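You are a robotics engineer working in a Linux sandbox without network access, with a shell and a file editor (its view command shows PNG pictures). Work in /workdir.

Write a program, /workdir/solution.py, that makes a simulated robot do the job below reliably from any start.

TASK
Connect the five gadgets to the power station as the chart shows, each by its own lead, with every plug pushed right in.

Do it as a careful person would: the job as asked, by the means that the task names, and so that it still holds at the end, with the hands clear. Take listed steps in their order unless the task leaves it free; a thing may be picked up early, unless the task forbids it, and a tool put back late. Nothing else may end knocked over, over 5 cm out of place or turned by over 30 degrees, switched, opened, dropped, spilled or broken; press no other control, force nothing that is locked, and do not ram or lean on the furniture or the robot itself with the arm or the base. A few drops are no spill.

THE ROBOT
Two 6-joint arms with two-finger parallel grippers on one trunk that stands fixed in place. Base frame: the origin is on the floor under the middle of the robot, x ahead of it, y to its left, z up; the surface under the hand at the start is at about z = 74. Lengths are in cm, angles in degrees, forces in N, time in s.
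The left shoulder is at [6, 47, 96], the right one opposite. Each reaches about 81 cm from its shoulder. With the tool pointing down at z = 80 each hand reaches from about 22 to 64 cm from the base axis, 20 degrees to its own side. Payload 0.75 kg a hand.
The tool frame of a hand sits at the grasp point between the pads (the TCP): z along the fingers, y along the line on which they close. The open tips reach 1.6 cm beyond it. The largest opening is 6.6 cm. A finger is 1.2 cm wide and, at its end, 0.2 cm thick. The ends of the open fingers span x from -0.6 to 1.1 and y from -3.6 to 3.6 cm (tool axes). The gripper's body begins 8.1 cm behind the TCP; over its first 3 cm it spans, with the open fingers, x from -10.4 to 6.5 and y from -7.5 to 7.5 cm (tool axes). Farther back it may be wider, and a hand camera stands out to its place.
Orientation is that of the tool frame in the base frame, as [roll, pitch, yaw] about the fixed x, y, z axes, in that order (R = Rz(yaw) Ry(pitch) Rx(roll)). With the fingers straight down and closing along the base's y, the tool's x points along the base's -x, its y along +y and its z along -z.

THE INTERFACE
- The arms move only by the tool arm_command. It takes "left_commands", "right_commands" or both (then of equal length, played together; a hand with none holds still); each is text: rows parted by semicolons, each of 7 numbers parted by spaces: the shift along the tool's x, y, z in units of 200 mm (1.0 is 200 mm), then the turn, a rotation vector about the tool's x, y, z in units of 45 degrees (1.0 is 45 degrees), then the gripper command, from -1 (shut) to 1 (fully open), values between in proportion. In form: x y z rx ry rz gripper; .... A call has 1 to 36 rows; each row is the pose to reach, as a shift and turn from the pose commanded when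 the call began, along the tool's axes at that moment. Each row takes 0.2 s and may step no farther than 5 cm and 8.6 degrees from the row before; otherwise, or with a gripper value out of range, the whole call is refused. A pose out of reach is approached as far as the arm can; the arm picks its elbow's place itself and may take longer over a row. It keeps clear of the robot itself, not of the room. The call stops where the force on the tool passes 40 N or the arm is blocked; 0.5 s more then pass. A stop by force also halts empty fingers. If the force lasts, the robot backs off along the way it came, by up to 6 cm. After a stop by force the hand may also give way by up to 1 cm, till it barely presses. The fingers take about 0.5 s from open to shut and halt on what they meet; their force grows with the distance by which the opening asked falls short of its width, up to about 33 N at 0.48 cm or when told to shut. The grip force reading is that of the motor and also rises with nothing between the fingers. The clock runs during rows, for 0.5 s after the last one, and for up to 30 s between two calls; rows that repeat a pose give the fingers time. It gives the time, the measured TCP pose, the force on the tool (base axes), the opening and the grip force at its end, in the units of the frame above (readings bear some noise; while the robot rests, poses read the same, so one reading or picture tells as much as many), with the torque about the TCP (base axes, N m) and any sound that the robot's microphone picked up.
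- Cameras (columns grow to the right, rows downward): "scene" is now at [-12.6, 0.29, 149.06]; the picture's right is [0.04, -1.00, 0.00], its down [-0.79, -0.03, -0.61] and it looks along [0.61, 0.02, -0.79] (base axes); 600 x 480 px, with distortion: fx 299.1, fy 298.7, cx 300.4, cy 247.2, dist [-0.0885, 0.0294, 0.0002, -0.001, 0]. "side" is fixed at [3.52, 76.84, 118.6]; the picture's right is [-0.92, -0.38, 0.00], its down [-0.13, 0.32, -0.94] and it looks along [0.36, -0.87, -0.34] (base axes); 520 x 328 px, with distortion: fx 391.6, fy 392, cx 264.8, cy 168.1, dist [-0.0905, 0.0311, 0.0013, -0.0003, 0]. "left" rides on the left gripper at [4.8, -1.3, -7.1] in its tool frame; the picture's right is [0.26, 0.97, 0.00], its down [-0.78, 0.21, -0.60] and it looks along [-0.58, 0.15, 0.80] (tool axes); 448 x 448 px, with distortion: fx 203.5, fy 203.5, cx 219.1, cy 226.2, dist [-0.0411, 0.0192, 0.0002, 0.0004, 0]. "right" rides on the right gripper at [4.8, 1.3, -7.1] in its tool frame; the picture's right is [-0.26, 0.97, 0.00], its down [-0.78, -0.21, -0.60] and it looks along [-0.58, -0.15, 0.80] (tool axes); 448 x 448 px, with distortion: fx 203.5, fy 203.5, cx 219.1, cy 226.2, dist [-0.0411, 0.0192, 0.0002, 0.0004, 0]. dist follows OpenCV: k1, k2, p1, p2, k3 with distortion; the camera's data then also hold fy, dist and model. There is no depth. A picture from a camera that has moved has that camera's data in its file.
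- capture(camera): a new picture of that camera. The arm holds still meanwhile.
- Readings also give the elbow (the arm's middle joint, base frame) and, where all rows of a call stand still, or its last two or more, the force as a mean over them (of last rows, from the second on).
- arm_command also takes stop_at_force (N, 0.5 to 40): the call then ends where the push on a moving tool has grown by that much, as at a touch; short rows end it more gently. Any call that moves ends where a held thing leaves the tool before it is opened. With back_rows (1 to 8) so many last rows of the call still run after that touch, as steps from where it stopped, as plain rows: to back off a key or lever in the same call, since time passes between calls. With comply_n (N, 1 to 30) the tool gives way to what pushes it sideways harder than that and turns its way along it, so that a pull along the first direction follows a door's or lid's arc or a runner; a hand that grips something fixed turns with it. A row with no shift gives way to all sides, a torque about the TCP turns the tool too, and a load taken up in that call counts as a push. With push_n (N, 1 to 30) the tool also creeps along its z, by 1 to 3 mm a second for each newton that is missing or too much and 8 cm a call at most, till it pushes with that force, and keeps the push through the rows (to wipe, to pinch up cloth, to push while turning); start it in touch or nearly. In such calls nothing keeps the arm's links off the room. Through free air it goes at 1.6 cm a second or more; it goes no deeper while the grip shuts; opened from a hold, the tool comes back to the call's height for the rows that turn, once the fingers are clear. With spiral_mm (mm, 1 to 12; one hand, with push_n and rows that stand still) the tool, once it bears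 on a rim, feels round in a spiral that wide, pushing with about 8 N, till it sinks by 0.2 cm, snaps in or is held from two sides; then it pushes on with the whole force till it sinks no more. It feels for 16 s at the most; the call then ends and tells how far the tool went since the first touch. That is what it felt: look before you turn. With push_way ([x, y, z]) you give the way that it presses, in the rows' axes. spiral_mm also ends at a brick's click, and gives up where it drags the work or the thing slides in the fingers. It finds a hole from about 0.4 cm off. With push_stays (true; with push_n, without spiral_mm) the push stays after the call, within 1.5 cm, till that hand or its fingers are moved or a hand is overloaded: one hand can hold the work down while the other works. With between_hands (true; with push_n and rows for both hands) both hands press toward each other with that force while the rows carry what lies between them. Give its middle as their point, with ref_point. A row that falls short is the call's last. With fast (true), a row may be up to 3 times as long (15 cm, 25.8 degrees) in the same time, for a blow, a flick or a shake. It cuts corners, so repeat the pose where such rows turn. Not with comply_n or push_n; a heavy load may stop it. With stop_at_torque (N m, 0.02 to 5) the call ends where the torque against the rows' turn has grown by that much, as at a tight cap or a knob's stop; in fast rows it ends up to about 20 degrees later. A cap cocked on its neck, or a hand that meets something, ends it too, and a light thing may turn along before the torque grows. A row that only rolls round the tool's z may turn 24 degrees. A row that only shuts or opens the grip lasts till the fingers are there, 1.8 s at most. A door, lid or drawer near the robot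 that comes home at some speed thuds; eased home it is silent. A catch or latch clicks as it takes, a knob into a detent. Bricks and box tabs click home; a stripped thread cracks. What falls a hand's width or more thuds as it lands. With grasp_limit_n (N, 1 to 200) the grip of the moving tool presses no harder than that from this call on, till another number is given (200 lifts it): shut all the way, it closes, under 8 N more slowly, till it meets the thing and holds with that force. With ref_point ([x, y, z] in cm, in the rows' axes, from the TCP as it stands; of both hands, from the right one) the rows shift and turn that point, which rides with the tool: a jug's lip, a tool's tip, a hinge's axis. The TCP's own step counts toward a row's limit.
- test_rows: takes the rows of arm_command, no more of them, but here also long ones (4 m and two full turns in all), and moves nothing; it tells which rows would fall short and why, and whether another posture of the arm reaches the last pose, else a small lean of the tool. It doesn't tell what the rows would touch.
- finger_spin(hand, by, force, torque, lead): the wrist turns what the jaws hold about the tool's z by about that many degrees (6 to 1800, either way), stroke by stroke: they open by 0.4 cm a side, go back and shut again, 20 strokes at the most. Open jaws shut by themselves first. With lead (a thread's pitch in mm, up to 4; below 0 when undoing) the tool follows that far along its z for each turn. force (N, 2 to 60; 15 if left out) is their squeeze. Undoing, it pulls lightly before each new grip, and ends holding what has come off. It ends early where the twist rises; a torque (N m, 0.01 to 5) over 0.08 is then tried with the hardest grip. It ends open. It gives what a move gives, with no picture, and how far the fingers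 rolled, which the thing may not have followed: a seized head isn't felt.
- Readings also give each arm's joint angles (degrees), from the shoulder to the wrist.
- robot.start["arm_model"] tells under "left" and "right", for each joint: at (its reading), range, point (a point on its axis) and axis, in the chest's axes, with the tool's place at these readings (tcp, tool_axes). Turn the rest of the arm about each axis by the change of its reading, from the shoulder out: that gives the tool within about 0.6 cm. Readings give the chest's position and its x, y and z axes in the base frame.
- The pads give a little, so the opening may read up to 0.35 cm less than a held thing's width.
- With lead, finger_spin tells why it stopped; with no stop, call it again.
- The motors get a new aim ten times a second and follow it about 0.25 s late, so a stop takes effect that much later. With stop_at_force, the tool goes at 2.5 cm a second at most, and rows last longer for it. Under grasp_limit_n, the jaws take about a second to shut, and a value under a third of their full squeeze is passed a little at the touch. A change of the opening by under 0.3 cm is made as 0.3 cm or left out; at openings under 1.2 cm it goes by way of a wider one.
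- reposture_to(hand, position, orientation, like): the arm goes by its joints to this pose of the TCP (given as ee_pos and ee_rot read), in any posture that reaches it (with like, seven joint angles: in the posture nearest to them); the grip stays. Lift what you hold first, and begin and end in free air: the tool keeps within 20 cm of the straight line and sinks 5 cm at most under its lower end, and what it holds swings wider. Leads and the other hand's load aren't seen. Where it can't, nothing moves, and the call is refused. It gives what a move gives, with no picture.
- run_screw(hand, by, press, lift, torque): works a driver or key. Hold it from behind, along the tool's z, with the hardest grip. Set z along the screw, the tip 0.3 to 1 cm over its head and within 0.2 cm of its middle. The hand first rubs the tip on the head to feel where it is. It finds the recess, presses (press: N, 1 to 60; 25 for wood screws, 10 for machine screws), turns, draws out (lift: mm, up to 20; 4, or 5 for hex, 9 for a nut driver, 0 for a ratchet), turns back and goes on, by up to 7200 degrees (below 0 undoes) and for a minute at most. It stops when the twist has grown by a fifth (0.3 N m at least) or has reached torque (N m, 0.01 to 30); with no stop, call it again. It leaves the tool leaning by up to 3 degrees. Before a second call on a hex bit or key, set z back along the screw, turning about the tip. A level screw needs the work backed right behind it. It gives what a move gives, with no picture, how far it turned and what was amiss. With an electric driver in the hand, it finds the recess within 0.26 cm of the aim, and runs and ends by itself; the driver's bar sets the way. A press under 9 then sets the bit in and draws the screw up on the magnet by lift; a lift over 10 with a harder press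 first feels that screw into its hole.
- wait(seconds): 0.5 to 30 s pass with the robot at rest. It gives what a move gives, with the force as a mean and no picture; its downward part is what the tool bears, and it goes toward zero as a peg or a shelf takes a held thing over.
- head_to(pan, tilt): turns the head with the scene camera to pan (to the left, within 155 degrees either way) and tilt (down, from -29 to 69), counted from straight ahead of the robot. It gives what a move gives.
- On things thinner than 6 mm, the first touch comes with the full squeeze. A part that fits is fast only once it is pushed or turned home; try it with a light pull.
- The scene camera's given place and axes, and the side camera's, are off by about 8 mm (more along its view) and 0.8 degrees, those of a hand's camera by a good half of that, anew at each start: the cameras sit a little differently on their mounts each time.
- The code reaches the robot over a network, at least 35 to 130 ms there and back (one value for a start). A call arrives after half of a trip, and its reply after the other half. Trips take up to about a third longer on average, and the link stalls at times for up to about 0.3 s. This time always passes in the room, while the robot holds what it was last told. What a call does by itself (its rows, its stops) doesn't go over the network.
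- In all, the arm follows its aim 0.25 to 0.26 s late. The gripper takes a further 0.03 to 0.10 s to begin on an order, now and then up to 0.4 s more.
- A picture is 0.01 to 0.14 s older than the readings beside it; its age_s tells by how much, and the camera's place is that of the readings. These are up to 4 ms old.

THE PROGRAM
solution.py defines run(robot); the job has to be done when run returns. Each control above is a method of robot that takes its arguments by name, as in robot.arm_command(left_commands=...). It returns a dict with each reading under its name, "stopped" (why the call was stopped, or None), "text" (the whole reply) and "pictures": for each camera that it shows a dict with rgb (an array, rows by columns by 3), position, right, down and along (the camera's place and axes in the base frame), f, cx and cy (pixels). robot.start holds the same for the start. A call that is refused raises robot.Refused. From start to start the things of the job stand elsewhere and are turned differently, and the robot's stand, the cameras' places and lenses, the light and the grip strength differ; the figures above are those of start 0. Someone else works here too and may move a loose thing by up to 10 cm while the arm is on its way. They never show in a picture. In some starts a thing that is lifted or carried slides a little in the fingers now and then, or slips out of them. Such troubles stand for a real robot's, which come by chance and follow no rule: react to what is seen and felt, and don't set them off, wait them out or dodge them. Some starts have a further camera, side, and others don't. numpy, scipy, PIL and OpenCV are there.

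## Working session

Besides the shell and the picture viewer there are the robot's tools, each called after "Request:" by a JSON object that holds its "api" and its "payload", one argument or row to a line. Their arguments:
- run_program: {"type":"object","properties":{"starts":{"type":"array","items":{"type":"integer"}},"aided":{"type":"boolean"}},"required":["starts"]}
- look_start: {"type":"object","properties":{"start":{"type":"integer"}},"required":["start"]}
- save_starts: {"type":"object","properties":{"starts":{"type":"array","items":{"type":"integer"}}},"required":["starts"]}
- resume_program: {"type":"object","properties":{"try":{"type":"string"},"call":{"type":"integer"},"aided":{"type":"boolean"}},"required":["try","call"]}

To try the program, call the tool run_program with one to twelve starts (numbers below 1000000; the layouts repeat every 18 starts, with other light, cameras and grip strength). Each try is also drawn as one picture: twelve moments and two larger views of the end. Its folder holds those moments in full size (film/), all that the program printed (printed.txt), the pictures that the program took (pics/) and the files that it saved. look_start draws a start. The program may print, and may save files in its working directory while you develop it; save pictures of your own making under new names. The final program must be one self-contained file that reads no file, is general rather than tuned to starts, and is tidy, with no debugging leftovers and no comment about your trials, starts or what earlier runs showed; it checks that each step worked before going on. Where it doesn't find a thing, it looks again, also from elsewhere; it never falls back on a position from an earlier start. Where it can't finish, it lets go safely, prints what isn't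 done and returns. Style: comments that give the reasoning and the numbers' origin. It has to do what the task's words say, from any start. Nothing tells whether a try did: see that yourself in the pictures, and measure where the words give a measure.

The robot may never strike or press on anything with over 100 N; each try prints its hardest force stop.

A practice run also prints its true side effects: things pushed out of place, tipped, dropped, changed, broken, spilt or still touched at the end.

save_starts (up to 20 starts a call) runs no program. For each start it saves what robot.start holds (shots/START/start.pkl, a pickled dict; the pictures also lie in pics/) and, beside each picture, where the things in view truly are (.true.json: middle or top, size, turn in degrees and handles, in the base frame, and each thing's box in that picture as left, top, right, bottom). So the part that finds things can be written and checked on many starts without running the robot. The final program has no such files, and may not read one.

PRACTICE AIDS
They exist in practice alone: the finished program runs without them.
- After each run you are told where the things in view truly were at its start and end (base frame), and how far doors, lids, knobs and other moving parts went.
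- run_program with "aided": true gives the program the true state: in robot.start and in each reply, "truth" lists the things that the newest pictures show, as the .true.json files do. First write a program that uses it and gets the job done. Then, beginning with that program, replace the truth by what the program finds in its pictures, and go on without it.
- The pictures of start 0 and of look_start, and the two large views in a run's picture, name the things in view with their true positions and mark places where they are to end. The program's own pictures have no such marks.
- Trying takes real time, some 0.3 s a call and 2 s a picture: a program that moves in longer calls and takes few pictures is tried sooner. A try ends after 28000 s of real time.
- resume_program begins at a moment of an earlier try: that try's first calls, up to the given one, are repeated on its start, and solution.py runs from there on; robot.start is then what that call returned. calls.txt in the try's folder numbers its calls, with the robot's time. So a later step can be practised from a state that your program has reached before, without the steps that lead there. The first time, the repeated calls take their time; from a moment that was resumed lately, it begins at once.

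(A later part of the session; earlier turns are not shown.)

```bash
cd /workdir && cat src/h_find.py src/i_grip.py src/l_run.py
```

```text
    # -- finding plugs

    def survey(self):
        """Rough places of the loose plugs from the head. Returns all likely ones by colour."""
        view = self.overview()
        to_camera = inv(view.camera)
        trunk = box_corners(np.array([TRUNK_SHADOW - 10, 0, self.board[2, 3]]), (20, 100, 0))
        view.hide(apply(to_camera @ inv(self.board), trunk), 0)
        for arm in self.arms:
            view.hide(apply(to_camera @ arm.tool(), np.vstack([PALM, box_corners(Z, (2, 8, 2))])), 4)
        self.room = room_map(view, self.kit)
        self.hide_plugged(view)
        colours, places = Colours(view, self.kit), {}
        for colour in LEADS:
            loose = [p for p in self.plugs if p.colour == colour and p.state == 'loose']
            if not loose:
                continue
            patches = spot_plugs(colours, colour, [p.kind for p in loose], (-5, 0), 45)
            places[colour] = [p[0].pose[:2, 3] for p in patches if p[0].score > 0.35]
            for plug, sighting in match(loose, patches, 0.45, 0.3):
                if plug.pose is None or norm((sighting.pose - plug.pose)[:2, 3]) > 1.5:
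                    plug.pose = sighting.pose
        self.note('survey', view=view)
        return places

    def look_at(self, place):
        """Holds the fingertips of the arm that reaches best 7 cm over a place, and looks."""
        over = at(min(place[0], 2), place[1], 0)

        def trouble(choice):
            arm, target = choice
            return max(norm(arm.to_shoulder(apply(target, WRIST))), LONGEST_REACH - 3) + arm.parked / 2

        arm, target = min(((arm, Grasp(arm, tilt).pose(over, 7, 0)) for tilt in (15, 25)
                           for arm in self.arms), key=trouble)
        self.travel(arm, arm.within_reach(target), opening=FULL_OPENING)
        return self.look(arm)

    def spot(self, view, plug, middle, half):
        """Looks for the plug around middle, noting its mate too if that shows."""
        self.hide_plugged(view)
        colours = Colours(view, self.kit)
        ends = [p for p in (plug, plug.mate) if p.state == 'loose']
        patches = spot_plugs(colours, plug.colour, [p.kind for p in ends], middle, half)
        for patch in patches: self.note('patch', [(s.kind, round(float(s.score), 2)) for s in patch], patch[0].pose[:3, 3], heading(patch[0].pose))  #D
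        # A plug in the open scores 0.8 or more; one that cords hide in part scores less.
        found = dict(match(ends, patches, max(0.6 - 0.07 * plug.setbacks, 0.45), 0.15))
        for end, sighting in found.items():
            if end is plug or sighting.score > 0.7:
                end.pose = sighting.pose
        self.note('spot', view=view, plug=plug)
        return colours if plug in found else None

    def find(self, plug):
        """Looks where the plug was, then where the head sees its colour, then everywhere."""
        def places():
            if plug.pose is not None:
                yield plug.pose[:2, 3]
            yield from self.survey()[plug.colour]
            yield from itertools.product((0, -11), (30, 15, 0, -15, -30))

        looked = []
        for place in places():
            while all(norm(np.subtract(place, p)) > 3 for p in looked):
                looked.append(place)
                if self.spot(self.look_at(place), plug, place, 10):
                    if norm(plug.pose[:2, 3] - place) <= 3:
                        return
                    place = plug.pose[:2, 3]    # from aside, a raised cord can pass for a plug
        plug.pose = None
        raise Setback(f'the {plug.name} is not to be seen')

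    # -- taking and leaving a plug

    def travel(self, arm, target, **how):
        """Up, across and down, keeping short of the housings."""
        self.other(arm).park()
        arm.rise()
        way = [arm.raised(T) for T in ([target] if arm.parked else [arm.tool(), target])]
        if len(way) == 2 and abs(way[0][1, 3] - way[1][1, 3]) > 4:
            way[1:1] = [at(min(2 - T[0, 3], 0), 0, 0) @ T for T in way]
        yaws = [np.degrees(np.arctan2(-T[0, 1], T[1, 1])) for T in (arm.tool(), target)]
        if abs(yaws[0] - yaws[1]) > 150:        # the last joint must turn by way of its middle
            middle = len(way) // 2
            way.insert(middle, arm.within_reach(pose(hand_axes(0, np.mean(yaws)), way[middle][:3, 3])))
        arm.move(*way, target, **how)

    def hover(self, grasp, plug):
        """Looks at the plug from just above it. Returns the cords that lie near it."""
        before = plug.pose
        self.travel(grasp.arm, grasp.pose(plug.pose, 4.5), opening=FULL_OPENING)
        colours = self.spot(self.look(grasp.arm), plug, plug.pose[:2, 3], 3)
        change = inv(level(before)) @ level(plug.pose)
        if not colours or norm(change[:2, 3]) > 1.5 or abs(heading(change)) > 25:
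            raise Setback(f'the {plug.name} no longer lies as it did')
        return cords_near(colours, plug)

    def straddle(self, grasp, plug, along=-GRIP_BEHIND, low=0.2):
        """Lowers the open fingers round the plug, to about low over the board."""
        arm = grasp.arm
        arm.move(grasp.pose(plug.pose, 3, along), opening=plug.width + 2 * FINGER_PLAY)
        arm.nudge(grasp.pose(plug.pose, 2, along))
        view = arm.look()
        found = view.fit(plug.edges(), plug.pose, lying_spread(plug.pose, 0.15, 3))
        self.note('low', found.agreeing, found.visible, step_to(plug.pose, found.pose) * (1, 1, 1, 57, 57, 57), view=view, plug=plug)
        if found.share < 0.25:
            raise Setback(f'the {plug.name} no longer lies as it did')
        plug.pose = found.pose
        for height in (1.3, low + 0.4, low, low, low - 0.1):
            arm.nudge(grasp.pose(plug.pose, height, along))
            if arm.toe_height() < low + 0.1:
                break

    def grip(self, grasp, plug):
        """Takes the plug by its sides, level and with its underside even with the fingertips.

        A picture can tell neither its pitch nor its height well enough, and its cord may
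        hold it tilted. So it is first held lightly, and pressed flat as the fingers slide down.
        Returns how it sits in the fingers: 'flat', 'askew' or 'on edge'.
        """
        arm = grasp.arm
        self.straddle(grasp, plug)
        above = arm.toe_height()  #D
        arm.set_opening(0, grasp_limit_n=3)
        light = arm.gap  #D
        if arm.gap > plug.width + 0.07:
            # Its cord has rolled it, and the pads hold it across two corners. From higher up
            # they meet only the upper one, and push the plug flat.
            arm.set_opening(plug.width + 2 * FINGER_PLAY)
            self.straddle(grasp, plug, low=0.6)
            arm.set_opening(0, grasp_limit_n=3)
            self.note('regrip', plug.name, light, arm.gap, arm.toe_height())
        floor = arm.touch_down()
        # A cord that is pinched with the plug shows far more in the light grip than in the hard.
        excess = arm.gap - plug.width
        if excess > 0.25:
            raise Setback(f'the fingers close on more than the {plug.name}')
        arm.set_opening(0, grasp_limit_n=200)
        self.note('grip', above, floor, arm.toe_height(), light, arm.gap)
        tool = arm.tool()
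        middle = apply(tool, apply(inv(tool), plug.pose[:3, 3]) * (1, 0, 1))
        across = -tool[:3, 1] if grasp.backwards else tool[:3, 1]
        ahead = unit(np.cross(across, Z))
        lies = pose(np.c_[ahead, across, np.cross(ahead, across)],
                    (*middle[:2], floor + plug.height / 2))
        # The pads read 0.1 cm less than they hold.
        if not plug.height - 0.2 < arm.gap < plug.width + 0.1:
            raise Setback(f'the fingers closed to {arm.gap:.2f} cm on the {plug.name}')
        arm.plug, arm.held = plug, inv(tool) @ lies
        plug.side, plug.mate.side = side_of(plug), -side_of(plug)
        if abs(arm.gap - plug.held_gap) < 0.08 and excess < 0.1:
            return 'flat'
        return 'on edge' if plug.kind != 'barrel' and arm.gap < plug.height + 0.05 else 'askew'

    def tip_over(self, grasp, plug):
        """Lets go of a plug with the hand rolled by 40 degrees; it topples from 32 on.

        This is done well short of the housings, and the other way if its cord turns it back.
        """
        arm, (x, y, _) = grasp.arm, plug.pose[:3, 3]
        place = pose(about(Z, np.clip(heading(plug.pose), -20, 20)), (min(x, -5), y, 0))
        lean = np.sign(place[:3, 1] @ arm.to_shoulder(place[:3, 3])) * (-1) ** plug.tipped
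        plug.tipped += 1
        upright = Grasp(arm, min(grasp.tilt, 15), grasp.backwards).pose(place)
        axes = about(place[:3, 0], -40 * lean) @ upright[:3, :3]
        target = arm.within_reach(pose(axes, place[:3, 3] + 1.5 * Z - axes @ FINGERTIP))
        self.travel(arm, at(0, 0, 2) @ target, pace=2)
        arm.reach(target)
        plug.pose, arm.plug, arm.held = lying(plug.kind, *place[:2, 3], heading(place)), None, None
        arm.set_opening(2.4)
        arm.shift(by(*-5 * axes[:, 2]), pace=1)

    def drag(self, grasp, plug, cords):
        """Draws a plug 3.5 cm away from the cords at it, by its freest part, be that the sleeve."""
        arm, start = grasp.arm, level(plug.pose)

        def gain(shift):
            target = grasp.pose(start @ at(*shift), 0.6)
            possible = (norm(arm.to_shoulder(apply(target, WRIST))) < LONGEST_REACH + 1
                        and self.kit.clear_of(target, 4) and on_board(apply(start, shift), 2.5))
            return 10 * possible + np.mean(
                [clearance(cords, share * shift[:2], (1.8, plug.width / 2)) for share in (.3, .6, 1)])

        shift = max((about(Z, a) @ (3.5 * X) for a in range(0, 360, 20)), key=gain)
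        along = max((-2, -0.8, 0.5), key=lambda x: clearance(cords, (x, 0), plug.finger_room))
        self.note('drag', plug.name, along, shift)
        self.straddle(grasp, plug, along)
        arm.set_opening(0, grasp_limit_n=12)
        arm.shift(by(*start[:3, :3] @ shift + 0.4 * Z), pace=1)
        arm.set_opening(plug.width + 2 * FINGER_PLAY, grasp_limit_n=200)
        plug.pose = start @ at(*shift) @ inv(start) @ plug.pose

    def pick(self, grasp, plug):
        """A cord that got between the fingers would be carried off and pulled from its socket."""
        cords = self.hover(grasp, plug)
        free = clearance(cords, (-GRIP_BEHIND, 0), plug.finger_room)
        self.note('cords', plug.name, free)
        if free < 0 and plug.dragged < 3:
            plug.dragged += 1
            self.drag(grasp, plug, cords)
            raise Setback(f'a cord lay against the {plug.name}')
        return self.grip(grasp, plug)

    def see_held(self, arm, view, along, with_nose=True):
        """Refines the held plug's place along the fingers, and makes sure it has not slid."""
        plug = arm.plug
        if abs(arm.gap - plug.held_gap) > 0.15:
            raise Setback(f'the {plug.name} slipped in the fingers')
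        guess = view.tool @ arm.held
        arm.hide_fingers(view, [-arm.sign])     # the other finger is behind the plug
        rear = box_corners(np.array([-1.9, 0, -0.2]), (1.4, plug.width, plug.height - 0.4))
        view.hide(apply(inv(view.camera) @ guess, rear), 4, 0)
        model, axes = plug.edges(with_nose), guess[:3, :3]
        found = view.fit(model, guess, spread((along, 0.03, 0.01), (0.3, 0.3, 0.6), axes=axes))
        # The pads set it sideways better than the picture can tell.
        arm.held = arm.held @ at(np.clip((inv(guess) @ found.pose)[0, 3], -0.2, 0.2), 0, 0)
        # Left free, the fit of a plug that sits well wanders by few pixels or gains few edges.
        free = view.search(model, found.pose, spread((0.4, 0.03, 0.3), (0.5, 8, 0.6), axes=axes),
                           2000, 3, (4, 3, 2))
        ends = [view.pixels(apply(f.pose, [plug.tip, -plug.tip])) for f in (found, free)]
        self.note('held', found.agreeing, free.agreeing, found.visible, np.abs(ends[0] - ends[1]).max(), step_to(guess, found.pose) * (1, 1, 1, 57, 57, 57), view=view, plug=plug, held=arm.held)
        slid = np.abs(ends[0] - ends[1]).max() > 7 and free.agreeing >= found.agreeing + 12
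        # It is then taken anew. Should the picture keep objecting, every third grip is trusted.
        if slid and plug.setbacks % 3 < 2:
            raise Setback(f'the {plug.name} seems to have slid in the fingers')

    def put_down(self, arm, place):
        def tool_for(height):
            return level(place, height + arm.plug.height / 2) @ inv(arm.held)

        self.travel(arm, tool_for(2.5), pace=2)
        for height in (1, 0.15):
            arm.nudge(tool_for(height))
        self.release(arm)

    def release(self, arm):
        plug = arm.plug
        plug.pose = arm.tool() @ arm.held
        arm.plug = arm.held = None
        arm.set_opening(plug.width + 1.3)
        arm.rise()


def run(robot):
    job = Job(robot)
    job.work()
    job.clear_hands()
    if not job.plugs:
        print('Not done: no lead is plugged in.')
    remarks = {'loose': 'is not in', 'in': 'could not be checked in', 'doubtful': 'may not be right in'}
    for plug in job.plugs:
        if plug.state in remarks:
            print(f'Not done: the {plug.name} {remarks[plug.state]} the {plug.housing.name}.')
    if job.plugs and all(plug.state == 'checked' for plug in job.plugs):
        print('All five gadgets are connected.')
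```

```bash
cd /workdir && cat src/j_insert.py src/k_plan.py
```

```text
    # -- plugging in

    def see_socket(self, view, plug, socket, cov, far_off=False):
        """Improves a socket's pose and its covariance by a hand's picture."""
        self.hide_plugged(view)
        cov = cov + spread((0.025, 0.025, 0.005), 0.15, lever=socket[:3, 3] - view.camera[:3, 3])
        found = view.fit(plug.socket_edges, socket, cov)
        if far_off or found.share < 0.5:
            found = max(found, view.search(plug.socket_edges, socket, cov), key=lambda f: f.agreeing)
        self.note('socket', found.agreeing, found.visible, step_to(plug.socket, found.pose) * (1, 1, 1, 57, 57, 57), np.sqrt(np.diag(found.cov)[:3]), view=view, plug=plug, socket=found.pose)
        return found if found.share > 0.3 else Fit(socket, cov, 0, found.visible)

    def visit_socket(self, grasp, plug):
        """Holds the open hand over the socket and finds it. Returns the picture too."""
        over = grasp.pose(plug.socket, plug.socket[2, 3] + 3, -3)
        self.travel(grasp.arm, over, opening=FULL_OPENING)
        view = self.look(grasp.arm)
        for shift, yaw in ((0.22, 1), (1.5, 6)):
            cov = self.drift + spread((shift, shift, 0.22), (0.3, 0.3, yaw))
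            found = self.see_socket(view, plug, plug.socket, cov, far_off=True)
            if found.share > 0.45:
                break
        if not found.agreeing:
            raise Setback(f'the {plug.housing.name} is not where it was')
        if norm(step_to(plug.socket, found.pose) * (1, 1, 0, 0, 0, 20)) > 0.6:
            plug.housing.pose = level(found.pose @ inv(plug.socket) @ plug.housing.pose)
            self.note('housing moved', plug.housing.name, plug.housing.pose[:2, 3], heading(plug.housing.pose))
        return view, found.pose

    def feel_socket(self, grasp, plug):
        """The socket's pose, with its height taken from touching the board in front of it.

        Looking down at 45 degrees, the camera can hardly tell lower from farther.
        """
        arm, (_, socket) = grasp.arm, self.visit_socket(grasp, plug)
        spots = [level(socket) @ at(x, y, 0) for y in (0, 1, -1, 2.5, -2.5) for x in (-2.5, -4, -6)]
        spot = spots[np.argmax(np.minimum(self.room(np.array(spots)[:, :2, 3]), 1.6))]
        arm.move(grasp.pose(spot, 5, 0), grasp.pose(spot, 2.5, 0), opening=0.5)
        for height in (1.3, 0.5):
            arm.nudge(grasp.pose(spot, height, 0))
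        height = arm.touch_down() + plug.socket[2, 3]
        self.note('floor', spot[:2, 3] - socket[:2, 3], height - plug.socket[2, 3], height - socket[2, 3])
        # If the two disagree by a cord's thickness, the fingers were on a cord.
        return level(socket, height if height < socket[2, 3] + 0.35 else socket[2, 3])

    @staticmethod
    def facing(arm, socket, short, up=0.0):
        """The tool's pose with the plug's tip so far short of a socket and above its axis."""
        return level(socket, socket[2, 3] + up) @ at(-short - arm.plug.tip[0], 0, 0) @ inv(arm.held)

    def approach(self, arm, socket):
        """Brings the plug up to the socket, looking at both. Returns the socket's pose."""
        plug, height = arm.plug, socket[2, 3]
        arm.move(self.facing(arm, socket, 6.5, 3), self.facing(arm, socket, 5.5, 1.2), pace=1.5)
        cov, fits = spread((0.15, 0.15, 0.03), (0.3, 0.3, 0.7)), []
        for short in (4.2, 2.8, 1.6):
            arm.reach(self.facing(arm, socket, short), 0.3)
            view = arm.look()
            plug.hide_in(view, view.tool @ arm.held)
            fits.append(self.see_socket(view, plug, socket, cov))
            socket, cov = fits[-1].pose, fits[-1].cov
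            self.see_held(arm, view, 0.02, short > 3)
            if len(fits) > 1 and all(f.visible > 15 and not f.agreeing for f in fits[-2:]):
                raise Setback(f'the {plug.housing.name} is not where it was')
        return level(socket, height)

    def line_up(self, arm, socket):
        """Brings the plug's tip to the socket's mouth, always moving forward, so that no joint
        has slack to take up when the push begins."""
        for short in (1.2, 0.9, 0.65, 0.4) + (0.15,) * 6:
            # Steps that go only part of the way sideways average out the motors' scatter.
            arm.nudge(self.facing(arm, socket, short), np.array([1, .7, .7, .7, .7, .7]))
            tip = apply(inv(socket) @ arm.tool() @ arm.held, arm.plug.tip)
            if short < 0.4 and np.all(np.abs(tip[1:]) < 0.08):
                break

    def push(self, arm, socket, hardest=33, begun=False):
        """Feeds the nose in with up to 8 N, then presses it home in ever harder pulses.

        Returns 'home', 'missed' (the nose is on the rim), 'stuck' (it is partly in) or
        'wrenched' (the plug has turned in the fingers).
        """
        plug, snaps, way = arm.plug, self.snaps, socket[:3, 0]

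        def tip():
            return apply(inv(socket) @ arm.tool() @ arm.held, plug.tip)

        def wrenched():
            return norm(tip()[1:]) > 0.4 or tip()[0] > plug.nose[0] + 1

        def lead(force):
            return arm.give(arm.held[:3, 3], force * way)

        def follow(command, gone):
            back_in_line = step_to(arm.tool(), self.facing(arm, socket, -tip()[0]))
            return arm.stepped(command, by(*gone * way) + 0.5 * back_in_line)

        depth = tip()[0] + 0.15
        arm.shift(by(*0.25 * way))
        pressing, steady = 0, arm.command
        for force in (2, 4, 6) + (8,) * 12:
            gone, depth = tip()[0] - depth, tip()[0]
            self.note('push', pressing, tip(), step_to(arm.tool(), self.facing(arm, socket, 0))[3:] * 57)
            if (force == pressing and gone < 0.2) or wrenched() or self.snaps > snaps:
                break
            steady = arm.stepped(follow(steady, max(gone, 0)), lead(force - pressing))
            pressing = force
            arm.send([steady], rest=3)
        first = depth
        self.drift = self.drift + spread((0.2, 0.1, 0), (0, 0, 0.2))
        for force in range(15, hardest + 1, 3):
            # A nose that has found its socket goes on by 0.08 cm or more between 8 and 18 N.
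            # One on the rim does not, and more force would only shove the board.
            missed = not begun and (first < EASY_DEPTH[plug.kind] - 0.5
                                     or (force > 18 and depth < first + 0.07))
            if self.snaps > snaps or missed or wrenched():
                break
            peak = arm.stepped(steady, lead(force - pressing))
            if not arm.send([peak] * 3 + [steady], pace=4.9, rest=1) and self.snaps == snaps:
                self.note('stop', force, tip())
                if tip()[0] < first - 0.3:      # after the force stop, the robot has backed off
                    return 'missed'
                arm.send([steady], pace=0.7)
            gone, depth = tip()[0] - depth, tip()[0]
            self.note('push', force, tip(), step_to(arm.tool(), self.facing(arm, socket, 0))[3:] * 57)
            steady = follow(steady, gone)
        result = 'wrenched' if wrenched() else 'missed' if missed or depth < 0.3 else 'stuck'
        arm.send([arm.stepped(steady, -lead(pressing))], rest=2)
        result = 'home' if self.snaps > snaps else result
        self.note('result', plug.name, result, view=arm.look(), plug=plug, held=arm.held)
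        return result

    def insert(self, arm, socket):
        plug = arm.plug
        arm.rise()
        self.see_held(arm, arm.look(), 0.2)
        self.travel(arm, self.facing(arm, socket, 6.5, 3), pace=2)
        # A nose that is a little low rides up into the socket; one that is high wedges.
        for aside, up in ((0, -0.06), (0, 0.08), (0, -0.2), (0.14, -0.06), (-0.14, -0.06)):
            socket = self.approach(arm, socket)
            aim = socket @ at(0, aside, up)
            self.line_up(arm, aim)
            self.note('aim', plug.name, aside, up, socket[:3, 3], arm.gap, view=(v := arm.look()), plug=plug, held=arm.held)
            result = self.push(arm, aim)
            if result == 'stuck':       # in a slack grip, the socket sets the plug straight
                arm.set_opening(0, grasp_limit_n=1)
                arm.set_opening(0, grasp_limit_n=200)
                result = self.push(arm, aim, begun=True)
            if result == 'home':
                plug.state = 'in'
                return self.release(arm)
            for _ in range(3):
                arm.shift(by(*-0.55 * socket[:3, 0]))
            if result != 'missed':
                break
        raise Setback(f'the {plug.name} did not go into its socket')

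    def inspect(self, plug):
        """Looks at a plug that should be in, and pushes it back if it has worked out a little."""
        grasp = self.easiest([self.strain_inserting(arm, plug) for arm in self.arms])
        arm, (view, socket) = grasp.arm, self.visit_socket(grasp, plug)
        arm.place_view(view)
        home = socket @ at(-BODY_LENGTH / 2, 0, 0)
        play = spread((0.3, 0.03, 0.02), (1, 1, 7), lever=-1.5 * home[:3, 0], axes=home[:3, :3])
        found = view.search(plug.edges(False), home, play, 2000, 4, (4, 3, 2))
        out = -apply(inv(socket) @ found.pose, BODY_LENGTH / 2 * X)[0]
        self.note('inspect', plug.name, found.agreeing, found.visible, out, heading(inv(home) @ found.pose), view=view, plug=plug, socket=socket)
        # Over two fifths of the edges agree where there is a plug, under one where there is none.
        if found.share < 0.3:
            plug.state, plug.pose = 'loose', None
        elif out < 0.2:         # the picture tells this to about 0.15 cm
            plug.state = 'checked'
        elif plug.pushed_again == 2:
            plug.state = 'doubtful'
        else:
            plug.pushed_again += 1
            self.note('push again', plug.name, out)
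            underside = found.pose[2, 3] - plug.height / 2
            arm.move(grasp.pose(found.pose, underside + 2.5), opening=plug.width + 2 * FINGER_PLAY)
            for over in (1.3, 0.5, 0):
                arm.reach(grasp.pose(found.pose, underside + over))
            arm.set_opening(0)
            arm.plug, arm.held = plug, inv(arm.tool()) @ found.pose
            self.push(arm, socket, hardest=15 + 9 * plug.pushed_again, begun=True)
            self.release(arm)
    # -- choosing arms, places and the order

    def strain_at(self, arm, plug, backwards=False):
        """The arm's strain at the lying plug with each of TILTS."""
        clear = [self.kit.clear_of(Grasp(arm, tilt, backwards).pose(plug.pose), 3) for tilt in TILTS]
        there = np.r_[plug.pose[:2, 3], 0, winding(plug)] + hand_turn(plug, backwards)
        return np.where(clear, arm.strain(there), np.inf)

    def strain_inserting(self, arm, plug):
        """The same at its socket. Under 12 degrees, the hand's body would near the housings."""
        height = plug.home[2, 3] - plug.height / 2
        return np.where(TILTS < 12, np.inf, arm.strain(footing(plug.home, height)))

    def easiest(self, strains):
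        side, tilt = np.unravel_index(np.argmin(strains), np.shape(strains))
        return Grasp(self.arms[side], TILTS[tilt])

    def carry(self, plug, wished_y=None, loops=()):
        """Lays the plug on a free place: the nearest outside the loops if any are given, else
        one near wished_y from which an arm can take it to its socket."""
        places = np.array(list(itertools.product(np.arange(-15, 3.1), np.arange(-32, 32.1, 0.5),
                                                 [0], range(-75, 76, 15))), float)
        ahead = np.c_[np.cos(np.radians(places[:, 3])), np.sin(np.radians(places[:, 3]))]
        spines = places[:, None, :2] + SPINE[:, None] * ahead[:, None]
        room = self.room(spines).min(1)
        for course in loops:
            noses, index = np.unique(np.round(2 * spines[:, -1]) / 2, axis=0, return_inverse=True)
            room = np.minimum(room, outside(course, noses)[index.ravel()] - LOOP_MARGIN)
        way = np.linalg.norm(places[:, :2] - plug.pose[:2, 3], axis=1)
        apart = np.linalg.norm(spines[:, 0] - tail(plug.mate.place), axis=1)
        cost = np.maximum(3 - room, 0) ** 2 + np.maximum(6 - room, 0) / 3       # crowding
        cost += np.abs(places[:, 3]) / 40 + way / (5 if loops else 40)
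        cost += np.maximum(apart - EASY_SPAN + 4, 0)
        # A cord in a narrow or crossed loop rolls and swings a plug that is let go, most of all
        # if its other end cannot give way. The square barrel plugs mind this less.
        if plug.mate.state == 'loose':
            cost += 3 * ramp(loop_width(plug, places), 4, 0)
        else:
            wide = 9 if plug.kind == 'barrel' else WIDE_LOOP
            cost += 11 * ramp(loop_width(plug, places), wide + 1, wide - 4)
        for earlier in plug.laid:       # where it has been laid before, that did not serve
            cost += 3 * ramp(np.linalg.norm(places[:, :2] - earlier, axis=1), 5, 2)
        if wished_y is not None:
            cost += np.abs(places[:, 1] - wished_y) / 5
        if not loops:
            # Even without a curl, a plug swings up to some 40 degrees away from its mate.
            swung = places * (1, 1, 1, 0.75) + (0, 0, 0, 40 * side_of(plug))
            taking = [(np.maximum(arm.strain(places, 1.0), arm.strain(swung))
                       + self.strain_inserting(arm, plug)).min(1) for arm in self.arms]
            cost += np.minimum(np.min(taking, 0), 30)
        ways = list(itertools.product(self.arms, (False, True)))
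        strains = [arm.strain(places + hand_turn(plug, back)) + self.strain_at(arm, plug, back) + 4 * back
                   for arm, back in ways]
        total = cost[:, None] + np.array(strains) / 2
        way, k, tilt = np.unravel_index(np.argmin(total), total.shape)
        if not np.isfinite(total[way, k, tilt]):
            raise Setback(f'the {plug.name} is out of reach')
        (arm, backwards), (x, y, _, yaw) = ways[way], places[k]
        self.note('carry', plug.name, arm.side, TILTS[tilt], places[k], 'room', room[k], 'cost', total[way, k, tilt], 'back' * backwards)
        self.pick(Grasp(arm, TILTS[tilt], backwards), plug)
        self.put_down(arm, pose(about(Z, yaw), (x, y, 0)))
        plug.laid.append((x, y))
        plug.set_aside += bool(loops)
        plug.wound_up = False

    def connect(self, plug):
        """Plugs it in, or lays it where the arm that reaches its socket better can take it."""
        inserting = np.array([self.strain_inserting(arm, plug) for arm in self.arms])
        total = inserting + [self.strain_at(arm, plug) for arm in self.arms]
        if plug.wound_up or total.min() > inserting.min() + 2.5 + 3 * plug.carried:
            plug.carried += 1
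            return self.carry(plug)
        grasp = self.easiest(total)
        self.note('direct', plug.name, grasp.arm.side, grasp.tilt, total.min())
        socket = self.feel_socket(grasp, plug)
        sits = self.pick(grasp, plug)
        if sits == 'flat':
            return self.insert(grasp.arm, socket)
        # Spreading the cord and tipping the plug take turns, in case one of them does not help.
        plug.askew += 1
        plug.wound_up = plug.askew % 2 and loop_width(plug, footing(plug.pose)) < WIDE_LOOP
        if sits == 'on edge' and not plug.wound_up:
            self.tip_over(grasp, plug)
        else:
            self.release(grasp.arm)
        raise Setback(f'the {plug.name} lay {sits}')

    def next_step(self, waiting):
        """Chooses a plug and what to do with it."""
        order = lead_order(waiting)
        first = order[0]
        for plug in (shut_in(first, waiting) + under(loop(first), first, waiting))[:1]:
            if (lead_on(plug) > 0 and span(plug) < EASY_SPAN
                    and not under(cord_course(plug.home, plug.mate.place), plug, waiting)):
                return plug, self.connect
            earlier = order[:[p.colour for p in order].index(plug.colour)]
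            return plug, lambda p: self.carry(p, loops=[loop(q) for q in earlier])
        ends = [p for p in (first, first.mate) if p in waiting]
        plug = min(ends, key=lambda p: (0, span(p)) if lead_on(p) > 0 else (1, lead_on(p)))
        if len(ends) == 2 and span(plug) > EASY_SPAN:     # it would drag its mate along
            beyond = plug.mate.socket[1, 3] + 6 * np.sign(plug.socket[1, 3] - plug.mate.socket[1, 3])
            return plug, lambda p: self.carry(p, beyond)
        return plug, self.connect

    def clear_hands(self):
        """Lays back what a hand still holds, and takes both hands away."""
        for arm in self.arms:
            if arm.plug and arm.plug.state == 'loose' and arm.gap > arm.plug.height - 0.2:
                with contextlib.suppress(Setback, self.robot.Refused):
                    self.put_down(arm, arm.plug.pose)
            arm.plug = arm.held = None
            with contextlib.suppress(self.robot.Refused):
                if arm.opening == 0:
                    arm.set_opening(3, grasp_limit_n=200)
                arm.park()

    def prepare(self):
        for pan, tilt in HEAD_POSES:
            view = self.overview([(pan, tilt), *HEAD_POSES])
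            chart = read_chart(view)
            self.note('chart', chart and ' '.join(a[0] + b[0] for a, b in chart), view=view)
            if chart:
                break
        else:
            raise Setback('the chart could not be read')
        for arm in self.arms:
            self.calibrate(arm)
        for port, (colour, name) in enumerate(chart, 1):
            gadget = next(g for g in self.kit.gadgets if g.name == name)
            ends = Plug(colour, self.kit.station, port), Plug(colour, gadget)
            ends[0].mate, ends[1].mate = ends[::-1]
            self.plugs += ends

    def work(self):
        """Goes on step by step, each from a fresh look, until every plug is seen to be in."""
        for _ in range(MOST_STEPS):
            self.checkpoint()  #D
            plug = None
            try:
                if not self.plugs:
                    self.prepare()
                waiting = [p for p in self.plugs if p.state == 'loose' and p.setbacks < MOST_SETBACKS]
                unchecked = [p for p in self.plugs if p.state == 'in']
                if not waiting and not unchecked:
                    return
                self.survey()
                if self.pops or not waiting:
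                    for plug in unchecked:
                        self.inspect(plug)
                    self.pops = 0
                    continue
                for plug in waiting:
                    if plug.pose is None:
                        self.find(plug)
                for other in self.plugs:        # any cord that is moved may pull at them
                    other.state = 'loose' if other.state == 'loose' else 'in'
                found = []      # a close look may show that the head took one end for the other
                while (step := self.next_step(waiting))[0] not in found:
                    plug = step[0]
                    self.find(plug)
                    found.append(plug)
                plug, action = step
                action(plug)
            except (Setback, self.robot.Refused) as setback:
                print(f'Setback: {setback}.')
                self.note('Setback', setback)
                if plug:
                    plug.setbacks += 1
                self.clear_hands()
```

```bash
cd /workdir && cat src/e_plugs.py src/f_plug.py src/f2_chart.py
```

```text
# ------------------------------------------------------------- finding plugs

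# (log R/G, log B/G) of each lead less that of the board's wood. Taken against the wood,
# these hardly change with the light or a camera's colour cast.
HUES = {'red': (0.87, 0.27), 'yellow': (-0.01, -0.9), 'purple': (0.16, 1.08),
        'black': (-0.2, 0.39), 'white': (-0.2, 0.39)}


def ramp(value, zero, one):
    return np.clip((value - zero) / (one - zero), 0, 1)


def on_board(points, margin=0.0):
    return np.all(np.abs(points[..., :2]) < np.array(BOARD_HALF) - margin, -1)


class Colours:
    """How much each pixel of a view looks like each lead, from 0 to 1."""

    def __init__(self, view, kit):
        self.view = view
        height, width = view.hidden.shape
        uv = np.stack(np.meshgrid(np.arange(width), np.arange(height)), -1).astype(np.float32)
        lens = np.array([[view.focal[0], 0, view.centre[0]], [0, view.focal[1], view.centre[1]],
                         [0, 0, 1]])
        xy = cv2.undistortPoints(uv.reshape(-1, 1, 2), lens, view.distortion).reshape(-1, 2)
        rays, eye = np.c_[xy, np.ones(len(xy))] @ view.camera[:3, :3].T, view.camera[:3, 3]
        ground = eye + rays * (eye[2] / np.maximum(-rays[:, 2:], 1e-3))
        free = (on_board(ground, -14) & (ground[:, 0] < 13) & ~kit.hides(eye, ground, 0.4)
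                & (view.hidden.ravel() == 0))
        self.ground, self.free = ground.reshape(height, width, 3), free.reshape(height, width)
        wood = self.free & on_board(self.ground, 0.3)
        log = np.log(cv2.GaussianBlur(view.rgb.astype(np.float32), (0, 0), 0.7) + 6)
        hue = log[..., ::2] - log[..., 1:2]
        self.hue = hue - (np.median(hue[wood], 0) if wood.sum() > 500 else (0.22, -0.4))
        # Black and white differ in brightness alone: against their surroundings, black is
        # about 1.1 darker in log G and white 0.35 brighter. The grey table has their hue.
        grey = np.clip(40 * log[..., 1], 0, 255).astype(np.uint8)
        window = 2 * int(np.clip(2.5 * view.focal[0] / eye[2], 8, 50)) + 1
        grey[~self.free] = np.median(grey[self.free]) if self.free.any() else 0
        self.lighter = log[..., 1] - cv2.medianBlur(grey, window) / 40
        self.wood, self.maps = wood, {}

    def of(self, colour):
        if colour not in self.maps:
            hue = np.array(HUES[colour], np.float32)
            share = self.hue @ hue / (hue @ hue)
            aside = np.linalg.norm(self.hue - np.clip(share, -0.5, 2)[..., None] * hue, axis=-1)
            likeness = ramp(share, 0.2, 0.75)
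            if colour == 'black':       # its sides mirror the wood, but are darker than shadows
                likeness = ramp(np.minimum(share, 1) - 0.8 * self.lighter, 0.6, 1.1)
                likeness *= ramp(self.lighter + 0.2 * ~self.wood, -0.2, -0.45)
            elif colour == 'white':
                likeness *= ramp(self.lighter - 0.45 * ~self.wood, -0.4, -0.2)
                # Where purple blurs into wood, the mixture is grey too.
                likeness *= ramp(cv2.dilate(self.hue[..., 1], np.ones((5, 5))), 0.7, 0.55)
            likeness *= ramp(aside / np.maximum(share, 1), 0.32, 0.16)
            self.maps[colour] = (likeness * self.free).astype(np.float32)
        return self.maps[colour]

    def from_above(self, image, middle, half, per_cm, height=0.5):
        """The image laid onto a level plane, and the place of each of its cells."""
        steps = np.arange(-half, half + 1e-6, 1 / per_cm)
        cells = np.stack(np.meshgrid(middle[0] + steps, middle[1] + steps, [height],
                                     indexing='ij'), -1)[:, :, 0]
        ahead = apply(inv(self.view.camera), cells)[..., 2] > 2
        uv = self.view.pixels(cells)
        return sample(image, uv) * (ahead & self.view.shows(uv)), cells

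    def cords(self, colours):
        """Like of, for several leads. Hard shadows can be as dark as black, but keep the wood's hue."""
        return np.max([self.of(colour) for colour in colours], 0) * (np.abs(self.hue).max(2) > 0.15)


def lying(kind, x, y, yaw, on_edge=False):
    width, height, _ = PLUGS[kind][0]
    return pose(about(Z, yaw) @ about(X, 90 * on_edge), (x, y, (width if on_edge else height) / 2))


def likeness(colours, colour, kind, T, shifts=np.zeros((1, 3))):
    """How well a plug at T, shifted by each of shifts, matches: colour inside, none outside."""
    view, image = colours.view, colours.of(colour)
    eye = apply(inv(T), view.camera[:3, 3])
    edges = placed(plug_edges(kind, colour, eye, False), T)
    gap = max(0.13, 1.1 * norm(eye) / view.focal[0])        # just over a pixel
    cord = apply(T, np.outer([-1.6, -2.0, -2.4, -2.8], X))
    core = apply(T, np.outer([-0.8, -0.3, 0.3, 0.8], X))

    def mean(points):
        return sample(image, view.pixels(points + shifts[:, None])).mean(1)

    border = mean(edges[:, :3] + gap * edges[:, 6:9]) - mean(edges[:, :3] - gap * edges[:, 6:9])
    return 0.7 * border + 0.15 * mean(cord) + 0.15 * mean(core)


class Sighting:
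    def __init__(self, kind, found, score):
        self.kind, self.pose, self.score = kind, found, score


def lying_spread(T, shift, yaw):
    """A plug lies flat, give or take a cord under it."""
    return spread((shift, shift, 0.06), (4, 2, yaw), axes=about(Z, heading(T)))


def sight(colours, colour, kind, on_edge, T):
    """Fits a plug that lies about at T, and scores it from 0 to 1."""
    view = colours.view
    reach = max(0.25 * view.focal[0] / norm((T - view.camera)[:3, 3]), 2)
    found = view.fit(lambda eye: plug_edges(kind, colour, eye), T, lying_spread(T, 0.3, 10), (reach, 2, 2))
    score = 0.7 * likeness(colours, colour, kind, found.pose)[0] + 0.3 * found.share
    # Plugs are rarely on edge; shadows on the grey table can pass for black or white.
    score -= 0.05 * on_edge + 0.2 * (colour in ('black', 'white') and not on_board(T[:3, 3]))
    return Sighting(kind, found.pose, score)


def spot_plugs(colours, colour, kinds, middle, half):
    """For each thick patch of the colour within half of middle, what it may be, best first."""
    view, per_cm = colours.view, 10
    above, cells = colours.from_above(colours.of(colour), middle, half, per_cm)
    patch = (cv2.GaussianBlur(above, (0, 0), 1) > 0.45).astype(np.uint8)
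    thickness = cv2.GaussianBlur(cv2.distanceTransform(patch, cv2.DIST_L2, 5), (0, 0), 2) / per_cm
    # What is much thicker than a plug is the table, the floor or the robot's trunk.
    thickness *= cv2.distanceTransform((thickness < 1.3).astype(np.uint8), cv2.DIST_L2, 5) > 3 * per_cm
    thickness *= thickness > 0.28       # a cord is 0.175 to either side, a plug at least 0.4
    thickness += (thickness > 0) & on_board(cells)      # these are tried first
    patches = []
    for _ in range(6):
        k = np.unravel_index(np.argmax(thickness), thickness.shape)
        if not thickness[k]:
            break
        place = cells[k]
        thickness[np.linalg.norm(cells - place, axis=-1) < 1.4] = 0
        grid = np.arange(-1, 1.01, 0.167)
        shifts = np.array(list(itertools.product(grid, grid, [0])))
        turned = [(likeness(colours, colour, kinds[0], lying(kinds[0], *place[:2], yaw), shifts)
                   .max(), yaw) for yaw in range(-180, 180, 15)]
        sightings = []
        for kind, on_edge in itertools.product(kinds, (False, True)):
            if on_edge and kind == 'barrel':
                continue
            tried = []
            for _, yaw in sorted(turned, reverse=True)[:4]:
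                T = lying(kind, *place[:2], yaw, on_edge)
                scores = likeness(colours, colour, kind, T, shifts)
                tried.append((scores.max(), at(*shifts[np.argmax(scores)]) @ T))
            T = max(tried, key=lambda t: t[0])[1]
            ways = [sight(colours, colour, kind, on_edge, pose(about(Z, back) @ T[:3, :3], T[:3, 3]))
                    for back in (0, 180)]
            sightings.append(max(ways, key=lambda s: s.score))
        patches.append(sorted(sightings, key=lambda s: -s.score))
    patches.sort(key=lambda p: -p[0].score)
    return [p for k, p in enumerate(patches)
            if all(norm(p[0].pose[:3, 3] - q[0].pose[:3, 3]) > 1 for q in patches[:k])]




def match(plugs, patches, least, doubt):
    """Pairs a lead's plugs with patches: each plug with its sighting, if it has one.

    The kinds look much alike, so a sighting may score by doubt less than its patch's best.
    One that is 10 cm or more from the plug's last place loses as much. Only the score above
    least counts, so that two poor pairs do not outweigh a good one.
    """
    best = [[next(s for s in patch if s.kind == plug.kind) for patch in patches] for plug in plugs]
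    gain = np.zeros((len(plugs), len(patches)))
    for i, k in np.ndindex(*gain.shape):
        seen, last = best[i][k], plugs[i].pose
        far = 0 if last is None else min(norm((seen.pose - last)[:2, 3]) / 10, 1)
        if seen.score > max(least + far * doubt / 2, patches[k][0].score - doubt):
            gain[i, k] = max(seen.score - least - far * doubt, 0.01)
    return [(plugs[i], best[i][k]) for i, k in zip(*linear_sum_assignment(-gain)) if gain[i, k]]



def room_map(view, kit, per_cm=4):
    """A function that tells how far places on the board are from cords, plugs and edges.

    From the head a cord is one pixel wide and too pale for its hue to tell, so anything counts
    that stands out from its surroundings by more than the wood's grain does.
    """
    around = np.log(cv2.medianBlur(np.ascontiguousarray(view.rgb), 7).astype(np.float32) + 20)
    change = view.log - cv2.GaussianBlur(around, (0, 0), 0.7)
    marks = np.linalg.norm(change - 0.82 * change.mean(2, keepdims=True), axis=2)
    xs, ys = (np.arange(-half, half, 1 / per_cm) for half in BOARD_HALF)
    cells = np.stack(np.meshgrid(xs, ys, [0.3], indexing='ij'), -1)[:, :, 0]
    uv = view.pixels(cells)
    busy = ((sample(marks, uv) > 0.045) & on_board(cells, 2)) | ~view.shows(uv)
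    busy |= kit.hides(view.camera[:3, 3], cells.reshape(-1, 3), 0).reshape(busy.shape)
    room = cv2.distanceTransform((~busy).astype(np.uint8), cv2.DIST_L2, 5) / per_cm
    return lambda points: sample(room, (points[..., ::-1] + BOARD_HALF[::-1]) * per_cm)

# Points along a plug and the first of its cord, which other cords have to keep off.
SPINE = np.array([-2.4, -1.2, 0, 1.2, 2.2])
EASY_SPAN = 34              # ends of a cord that lie farther apart than this pull at each other
WIDE_LOOP = 15              # a narrower loop of cord rolls a flat plug onto its edge (see loop_width)
LOOP_MARGIN = 2.5           # by how much a cord's true course may differ from cord_course
FINGER_PLAY = 0.6           # between an open finger and a plug: four times the arm's scatter


class Plug:
    def __init__(self, colour, housing, port=3):
        self.colour, self.kind, self.housing, self.port = colour, housing.kind, housing, port
        self.name = f'{colour} {"wide" if self.kind == "wide" else "small"} plug'
        (self.width, self.height, _), self.nose, self.held_gap = PLUGS[self.kind]
        self.tip = (BODY_LENGTH / 2 + self.nose[0]) * X
        self.finger_room = (0.9, self.width / 2 + FINGER_PLAY + 0.4)    # half length and width
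        self.pose = None        # where it was last seen
        self.state = 'loose'    # or 'in' once it has snapped, then 'checked' or 'doubtful'
        self.mate = None        # the lead's other end
        self.setbacks = self.carried = self.set_aside = self.dragged = self.tipped = 0
        self.pushed_again = self.askew = 0
        self.side = None        # see side_of
        self.wound_up = False   # its cord has to be spread out before it will lie flat
        self.laid = []          # the places to which it has been carried

    @property
    def socket(self):
        return self.housing.pose @ at(*self.housing.mouth(self.port))

    @property
    def home(self):
        return self.socket @ at(-BODY_LENGTH / 2, 0, 0)

    @property
    def place(self):
        """Its pose for planning, whether or not it has been found."""
        return self.home if self.pose is None else self.pose

    def edges(self, with_nose=True):
        return lambda eye: plug_edges(self.kind, self.colour, eye, with_nose)

    def socket_edges(self, eye):
        """Its housing's edges in its socket's frame."""
        mouth = self.housing.mouth(self.port)
        return placed(self.housing.edges(eye + mouth), at(*-mouth))

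    def hide_in(self, view, place, margin=2):
        """Masks the plug at that place, with the first of its cord."""
        relative = inv(view.camera) @ place
        for middle, size in ((0 * X, (BODY_LENGTH, self.width, self.height)),
                             (self.tip - self.nose[0] / 2 * X, self.nose[:3]),
                             (-2 * X, (1.6, 0.6, 0.6))):
            corners = apply(relative, box_corners(middle, size))
            if corners[:, 2].min() > 1:
                view.hide(corners, margin)


def tail(place):
    return apply(place, -(BODY_LENGTH / 2 + SLEEVE_LENGTH) * X)[:2]


def cord_course(a, b):
    """Roughly where a cord comes to lie between plugs at poses a and b.

    It is stiff enough to spread into a parabola that bulges towards the robot.
    """
    a, b = tail(a), tail(b)
    t = np.linspace(0, 1, 60)[:, None]
    for depth in np.arange(20, 0, -0.5):
        course = a + (b - a) * t - 4 * depth * t * (1 - t) * (1, 0)
        if np.linalg.norm(np.diff(course, axis=0), axis=1).sum() < CORD_LENGTH:
            break
    return course


def outside(course, points):
    """How far points lie outside the loop that a cord forms with the housings; inside is < 0."""
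    loop = np.vstack([(20, course[0, 1]), course, (20, course[-1, 1])]).astype(np.float32)
    return -np.array([cv2.pointPolygonTest(loop, tuple(map(float, p[:2])), True) for p in points])


def loop(plug):
    """The course of the plug's cord once both its ends are in."""
    return cord_course(plug.home, plug.mate.home)


def under(course, plug, loose):
    """The loose plugs of other leads that the plug's cord would cover or come close to on that
    course. One that has been set aside already is not moved again for a near thing."""
    return [p for p in loose if p.colour != plug.colour
            and outside(course, [p.pose[:2, 3]])[0] < LOOP_MARGIN - 1.3 * p.set_aside]


def shut_in(plug, loose):
    """Those under the plug's loop that belong outside it."""
    return [p for p in under(loop(plug), plug, loose) if outside(loop(plug), [tail(p.home)])[0] > 0]


def lead_order(waiting):
    """A plug of each lead, in the order in which to finish the leads.

    A plug that is carried out of another lead's loop hooks that cord and pulls it out of its
    socket. So a loop's place is cleared first, and the lead goes first that needs the least of it.
    """
    order, lying_about = [], waiting
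    while waiting:
        first = min(waiting, key=lambda p: (len(shut_in(p, lying_about)), p.mate.state == 'loose',
                                            -p.carried))
        cleared = under(loop(first), first, lying_about)
        waiting = [p for p in waiting if p.colour != first.colour]
        lying_about = [p for p in lying_about if p in waiting and p not in cleared]
        order.append(first)
    return order


def side_of(plug):
    """1 if it lay to the left of its mate before either was moved, else -1."""
    return plug.side or (1 if plug.pose[1, 3] > plug.mate.place[1, 3] else -1)


def winding(plug):
    """Its heading, counted the way it has swung, which is away from its mate."""
    return side_of(plug) * ((side_of(plug) * heading(plug.pose) + 120) % 360 - 120)


def loop_width(plug, footings):
    """How far its mate's tail is from its axis if it lies so; below 0 the cord crosses itself."""
    (dx, dy), yaw = (footings[..., :2] - tail(plug.mate.place)).T, np.radians(footings[..., 3])
    return (dy * np.cos(yaw) - dx * np.sin(yaw)) * side_of(plug)


def lead_on(plug):
    """How far its socket is on its own side of its mate; below 0 the ends have to change sides."""
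    return (plug.socket[1, 3] - plug.mate.place[1, 3]) * side_of(plug)


def span(plug):
    return norm(tail(plug.home) - tail(plug.mate.place))


def cords_near(colours, plug):
    """Points at which cords show within 6 cm of a lying plug, in that plug's frame."""
    view, per_cm = colours.view, 5
    hidden = view.hidden.copy()
    plug.hide_in(view, plug.pose, 4)
    (others, cells), (own, _) = (colours.from_above(colours.cords(leads), plug.pose[:2, 3], 6, per_cm)
                                 for leads in (set(LEADS) - {plug.colour}, [plug.colour]))
    view.hidden = hidden
    local = apply(inv(level(plug.pose)), cells)[..., :2]
    own *= np.abs(local[..., 1]) > -0.6 - 0.6 * local[..., 0]    # not the cord that leaves it
    marks = np.maximum(others, own) > 0.5
    # The plug's own shadow can pass for black, but only in specks under 2 cm long.
    _, labels, boxes, _ = cv2.connectedComponentsWithStats(cv2.dilate(np.uint8(marks), None))
    return local[marks & (np.hypot(boxes[:, 2] - 2, boxes[:, 3] - 2) > 2 * per_cm)[labels]]


def clearance(cords, middle, half):
    """How far the cords keep outside a rectangle in the plug's frame; below 0 they enter it."""
    return np.max(np.abs(cords - middle) - half, axis=1).min(initial=2.0)


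def level(place, height=0.0):
    return pose(about(Z, heading(place)), (*place[:2, 3], height))


# ----------------------------------------------------------------- the chart

# The card leans back by 30 degrees behind the board. In its frame x points into it, y left
# and z up along it from its foot. Each row, from port 1 down, holds a dark box with the
# port's number, a bar in the lead's colour and a box in the gadget's colour.
CARD_SIZE = (41.4, 31.2)
ROWS = 26.2 - 3.3 * np.arange(5)
PORT_BOX, BAR, GADGET_BOX = (19.6, 12.5), (11.0, -0.8), (-2.2, -19.3)       # from y, to y
BAR_BELOW = 0.75
# Log R, G, B of the inks less those of the paper, as the head's camera sees them.
LEAD_INKS = {'red': (-.33, -.75, -.75), 'yellow': (-.1, -.2, -.58), 'black': (-.9, -.9, -.9),
             'white': (0, 0, 0), 'purple': (-.48, -.6, -.32)}
GADGET_INKS = {'fan': (-.5, -.22, -.36), 'speaker': (-.86, -.56, -.21), 'battery': (-.48, -.45, -.39),
               'night light': (-.07, -.3, -.2), 'clock': (-.06, -.37, -.78)}


def chart_edges(eye):
    width, height = CARD_SIZE
    edges = [line((0, s * width / 2, 12), (0, s * width / 2, height - 1), -s * Y, LIGHT, 10)
             for s in (1, -1)]
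    edges.append(line((0, 1 - width / 2, height), (0, width / 2 - 1, height), -Z, LIGHT, 20))
    for z, (left, right) in itertools.product(ROWS, (PORT_BOX, GADGET_BOX)):
        edges.append(rectangle(np.array([0, (left + right) / 2, z]), (left - right) / 2 * Y,
                               1.3 * Z, -LIGHT, 3))
    return np.vstack(edges)


def read_chart(view):
    """The lead and the gadget of ports 1 to 5, or None if the picture leaves any doubt."""
    card = view.search(chart_edges, pose(about(Y, 30), (24, 0, -BOARD_THICKNESS)),
                       spread((3, 7, 0.3), (0.3, 1, 6)), 40000, 12, (4, 3, 2, 2))
    if card.share < 0.5:
        return None

    def colour(span, z):
        points = np.linspace((0, span[0], z), (0, span[1], z), 40)
        return np.median(sample(view.log, view.pixels(apply(card.pose, points))), 0)

    def names(inks, span, offsets):
        paper = colour(span, ROWS[-1] - 6)
        seen = [np.mean([colour(span, z + dz) for dz in offsets], 0) - paper for z in ROWS]
        ranked = []
        for order in itertools.permutations(inks):
            miss = np.array([inks[name] for name in order]) - seen
            # Blur and shadows change the brightness far more than the hue.
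            ranked.append((norm(miss - 0.7 * miss.mean(1, keepdims=True)), order))
        (best, order), (second, _) = sorted(ranked)[:2]
        return order if best < 0.8 * second else None

    leads, gadgets = names(LEAD_INKS, BAR, [-BAR_BELOW]), names(GADGET_INKS, GADGET_BOX, (0.8, -0.8))
    return list(zip(leads, gadgets)) if leads and gadgets else None
```

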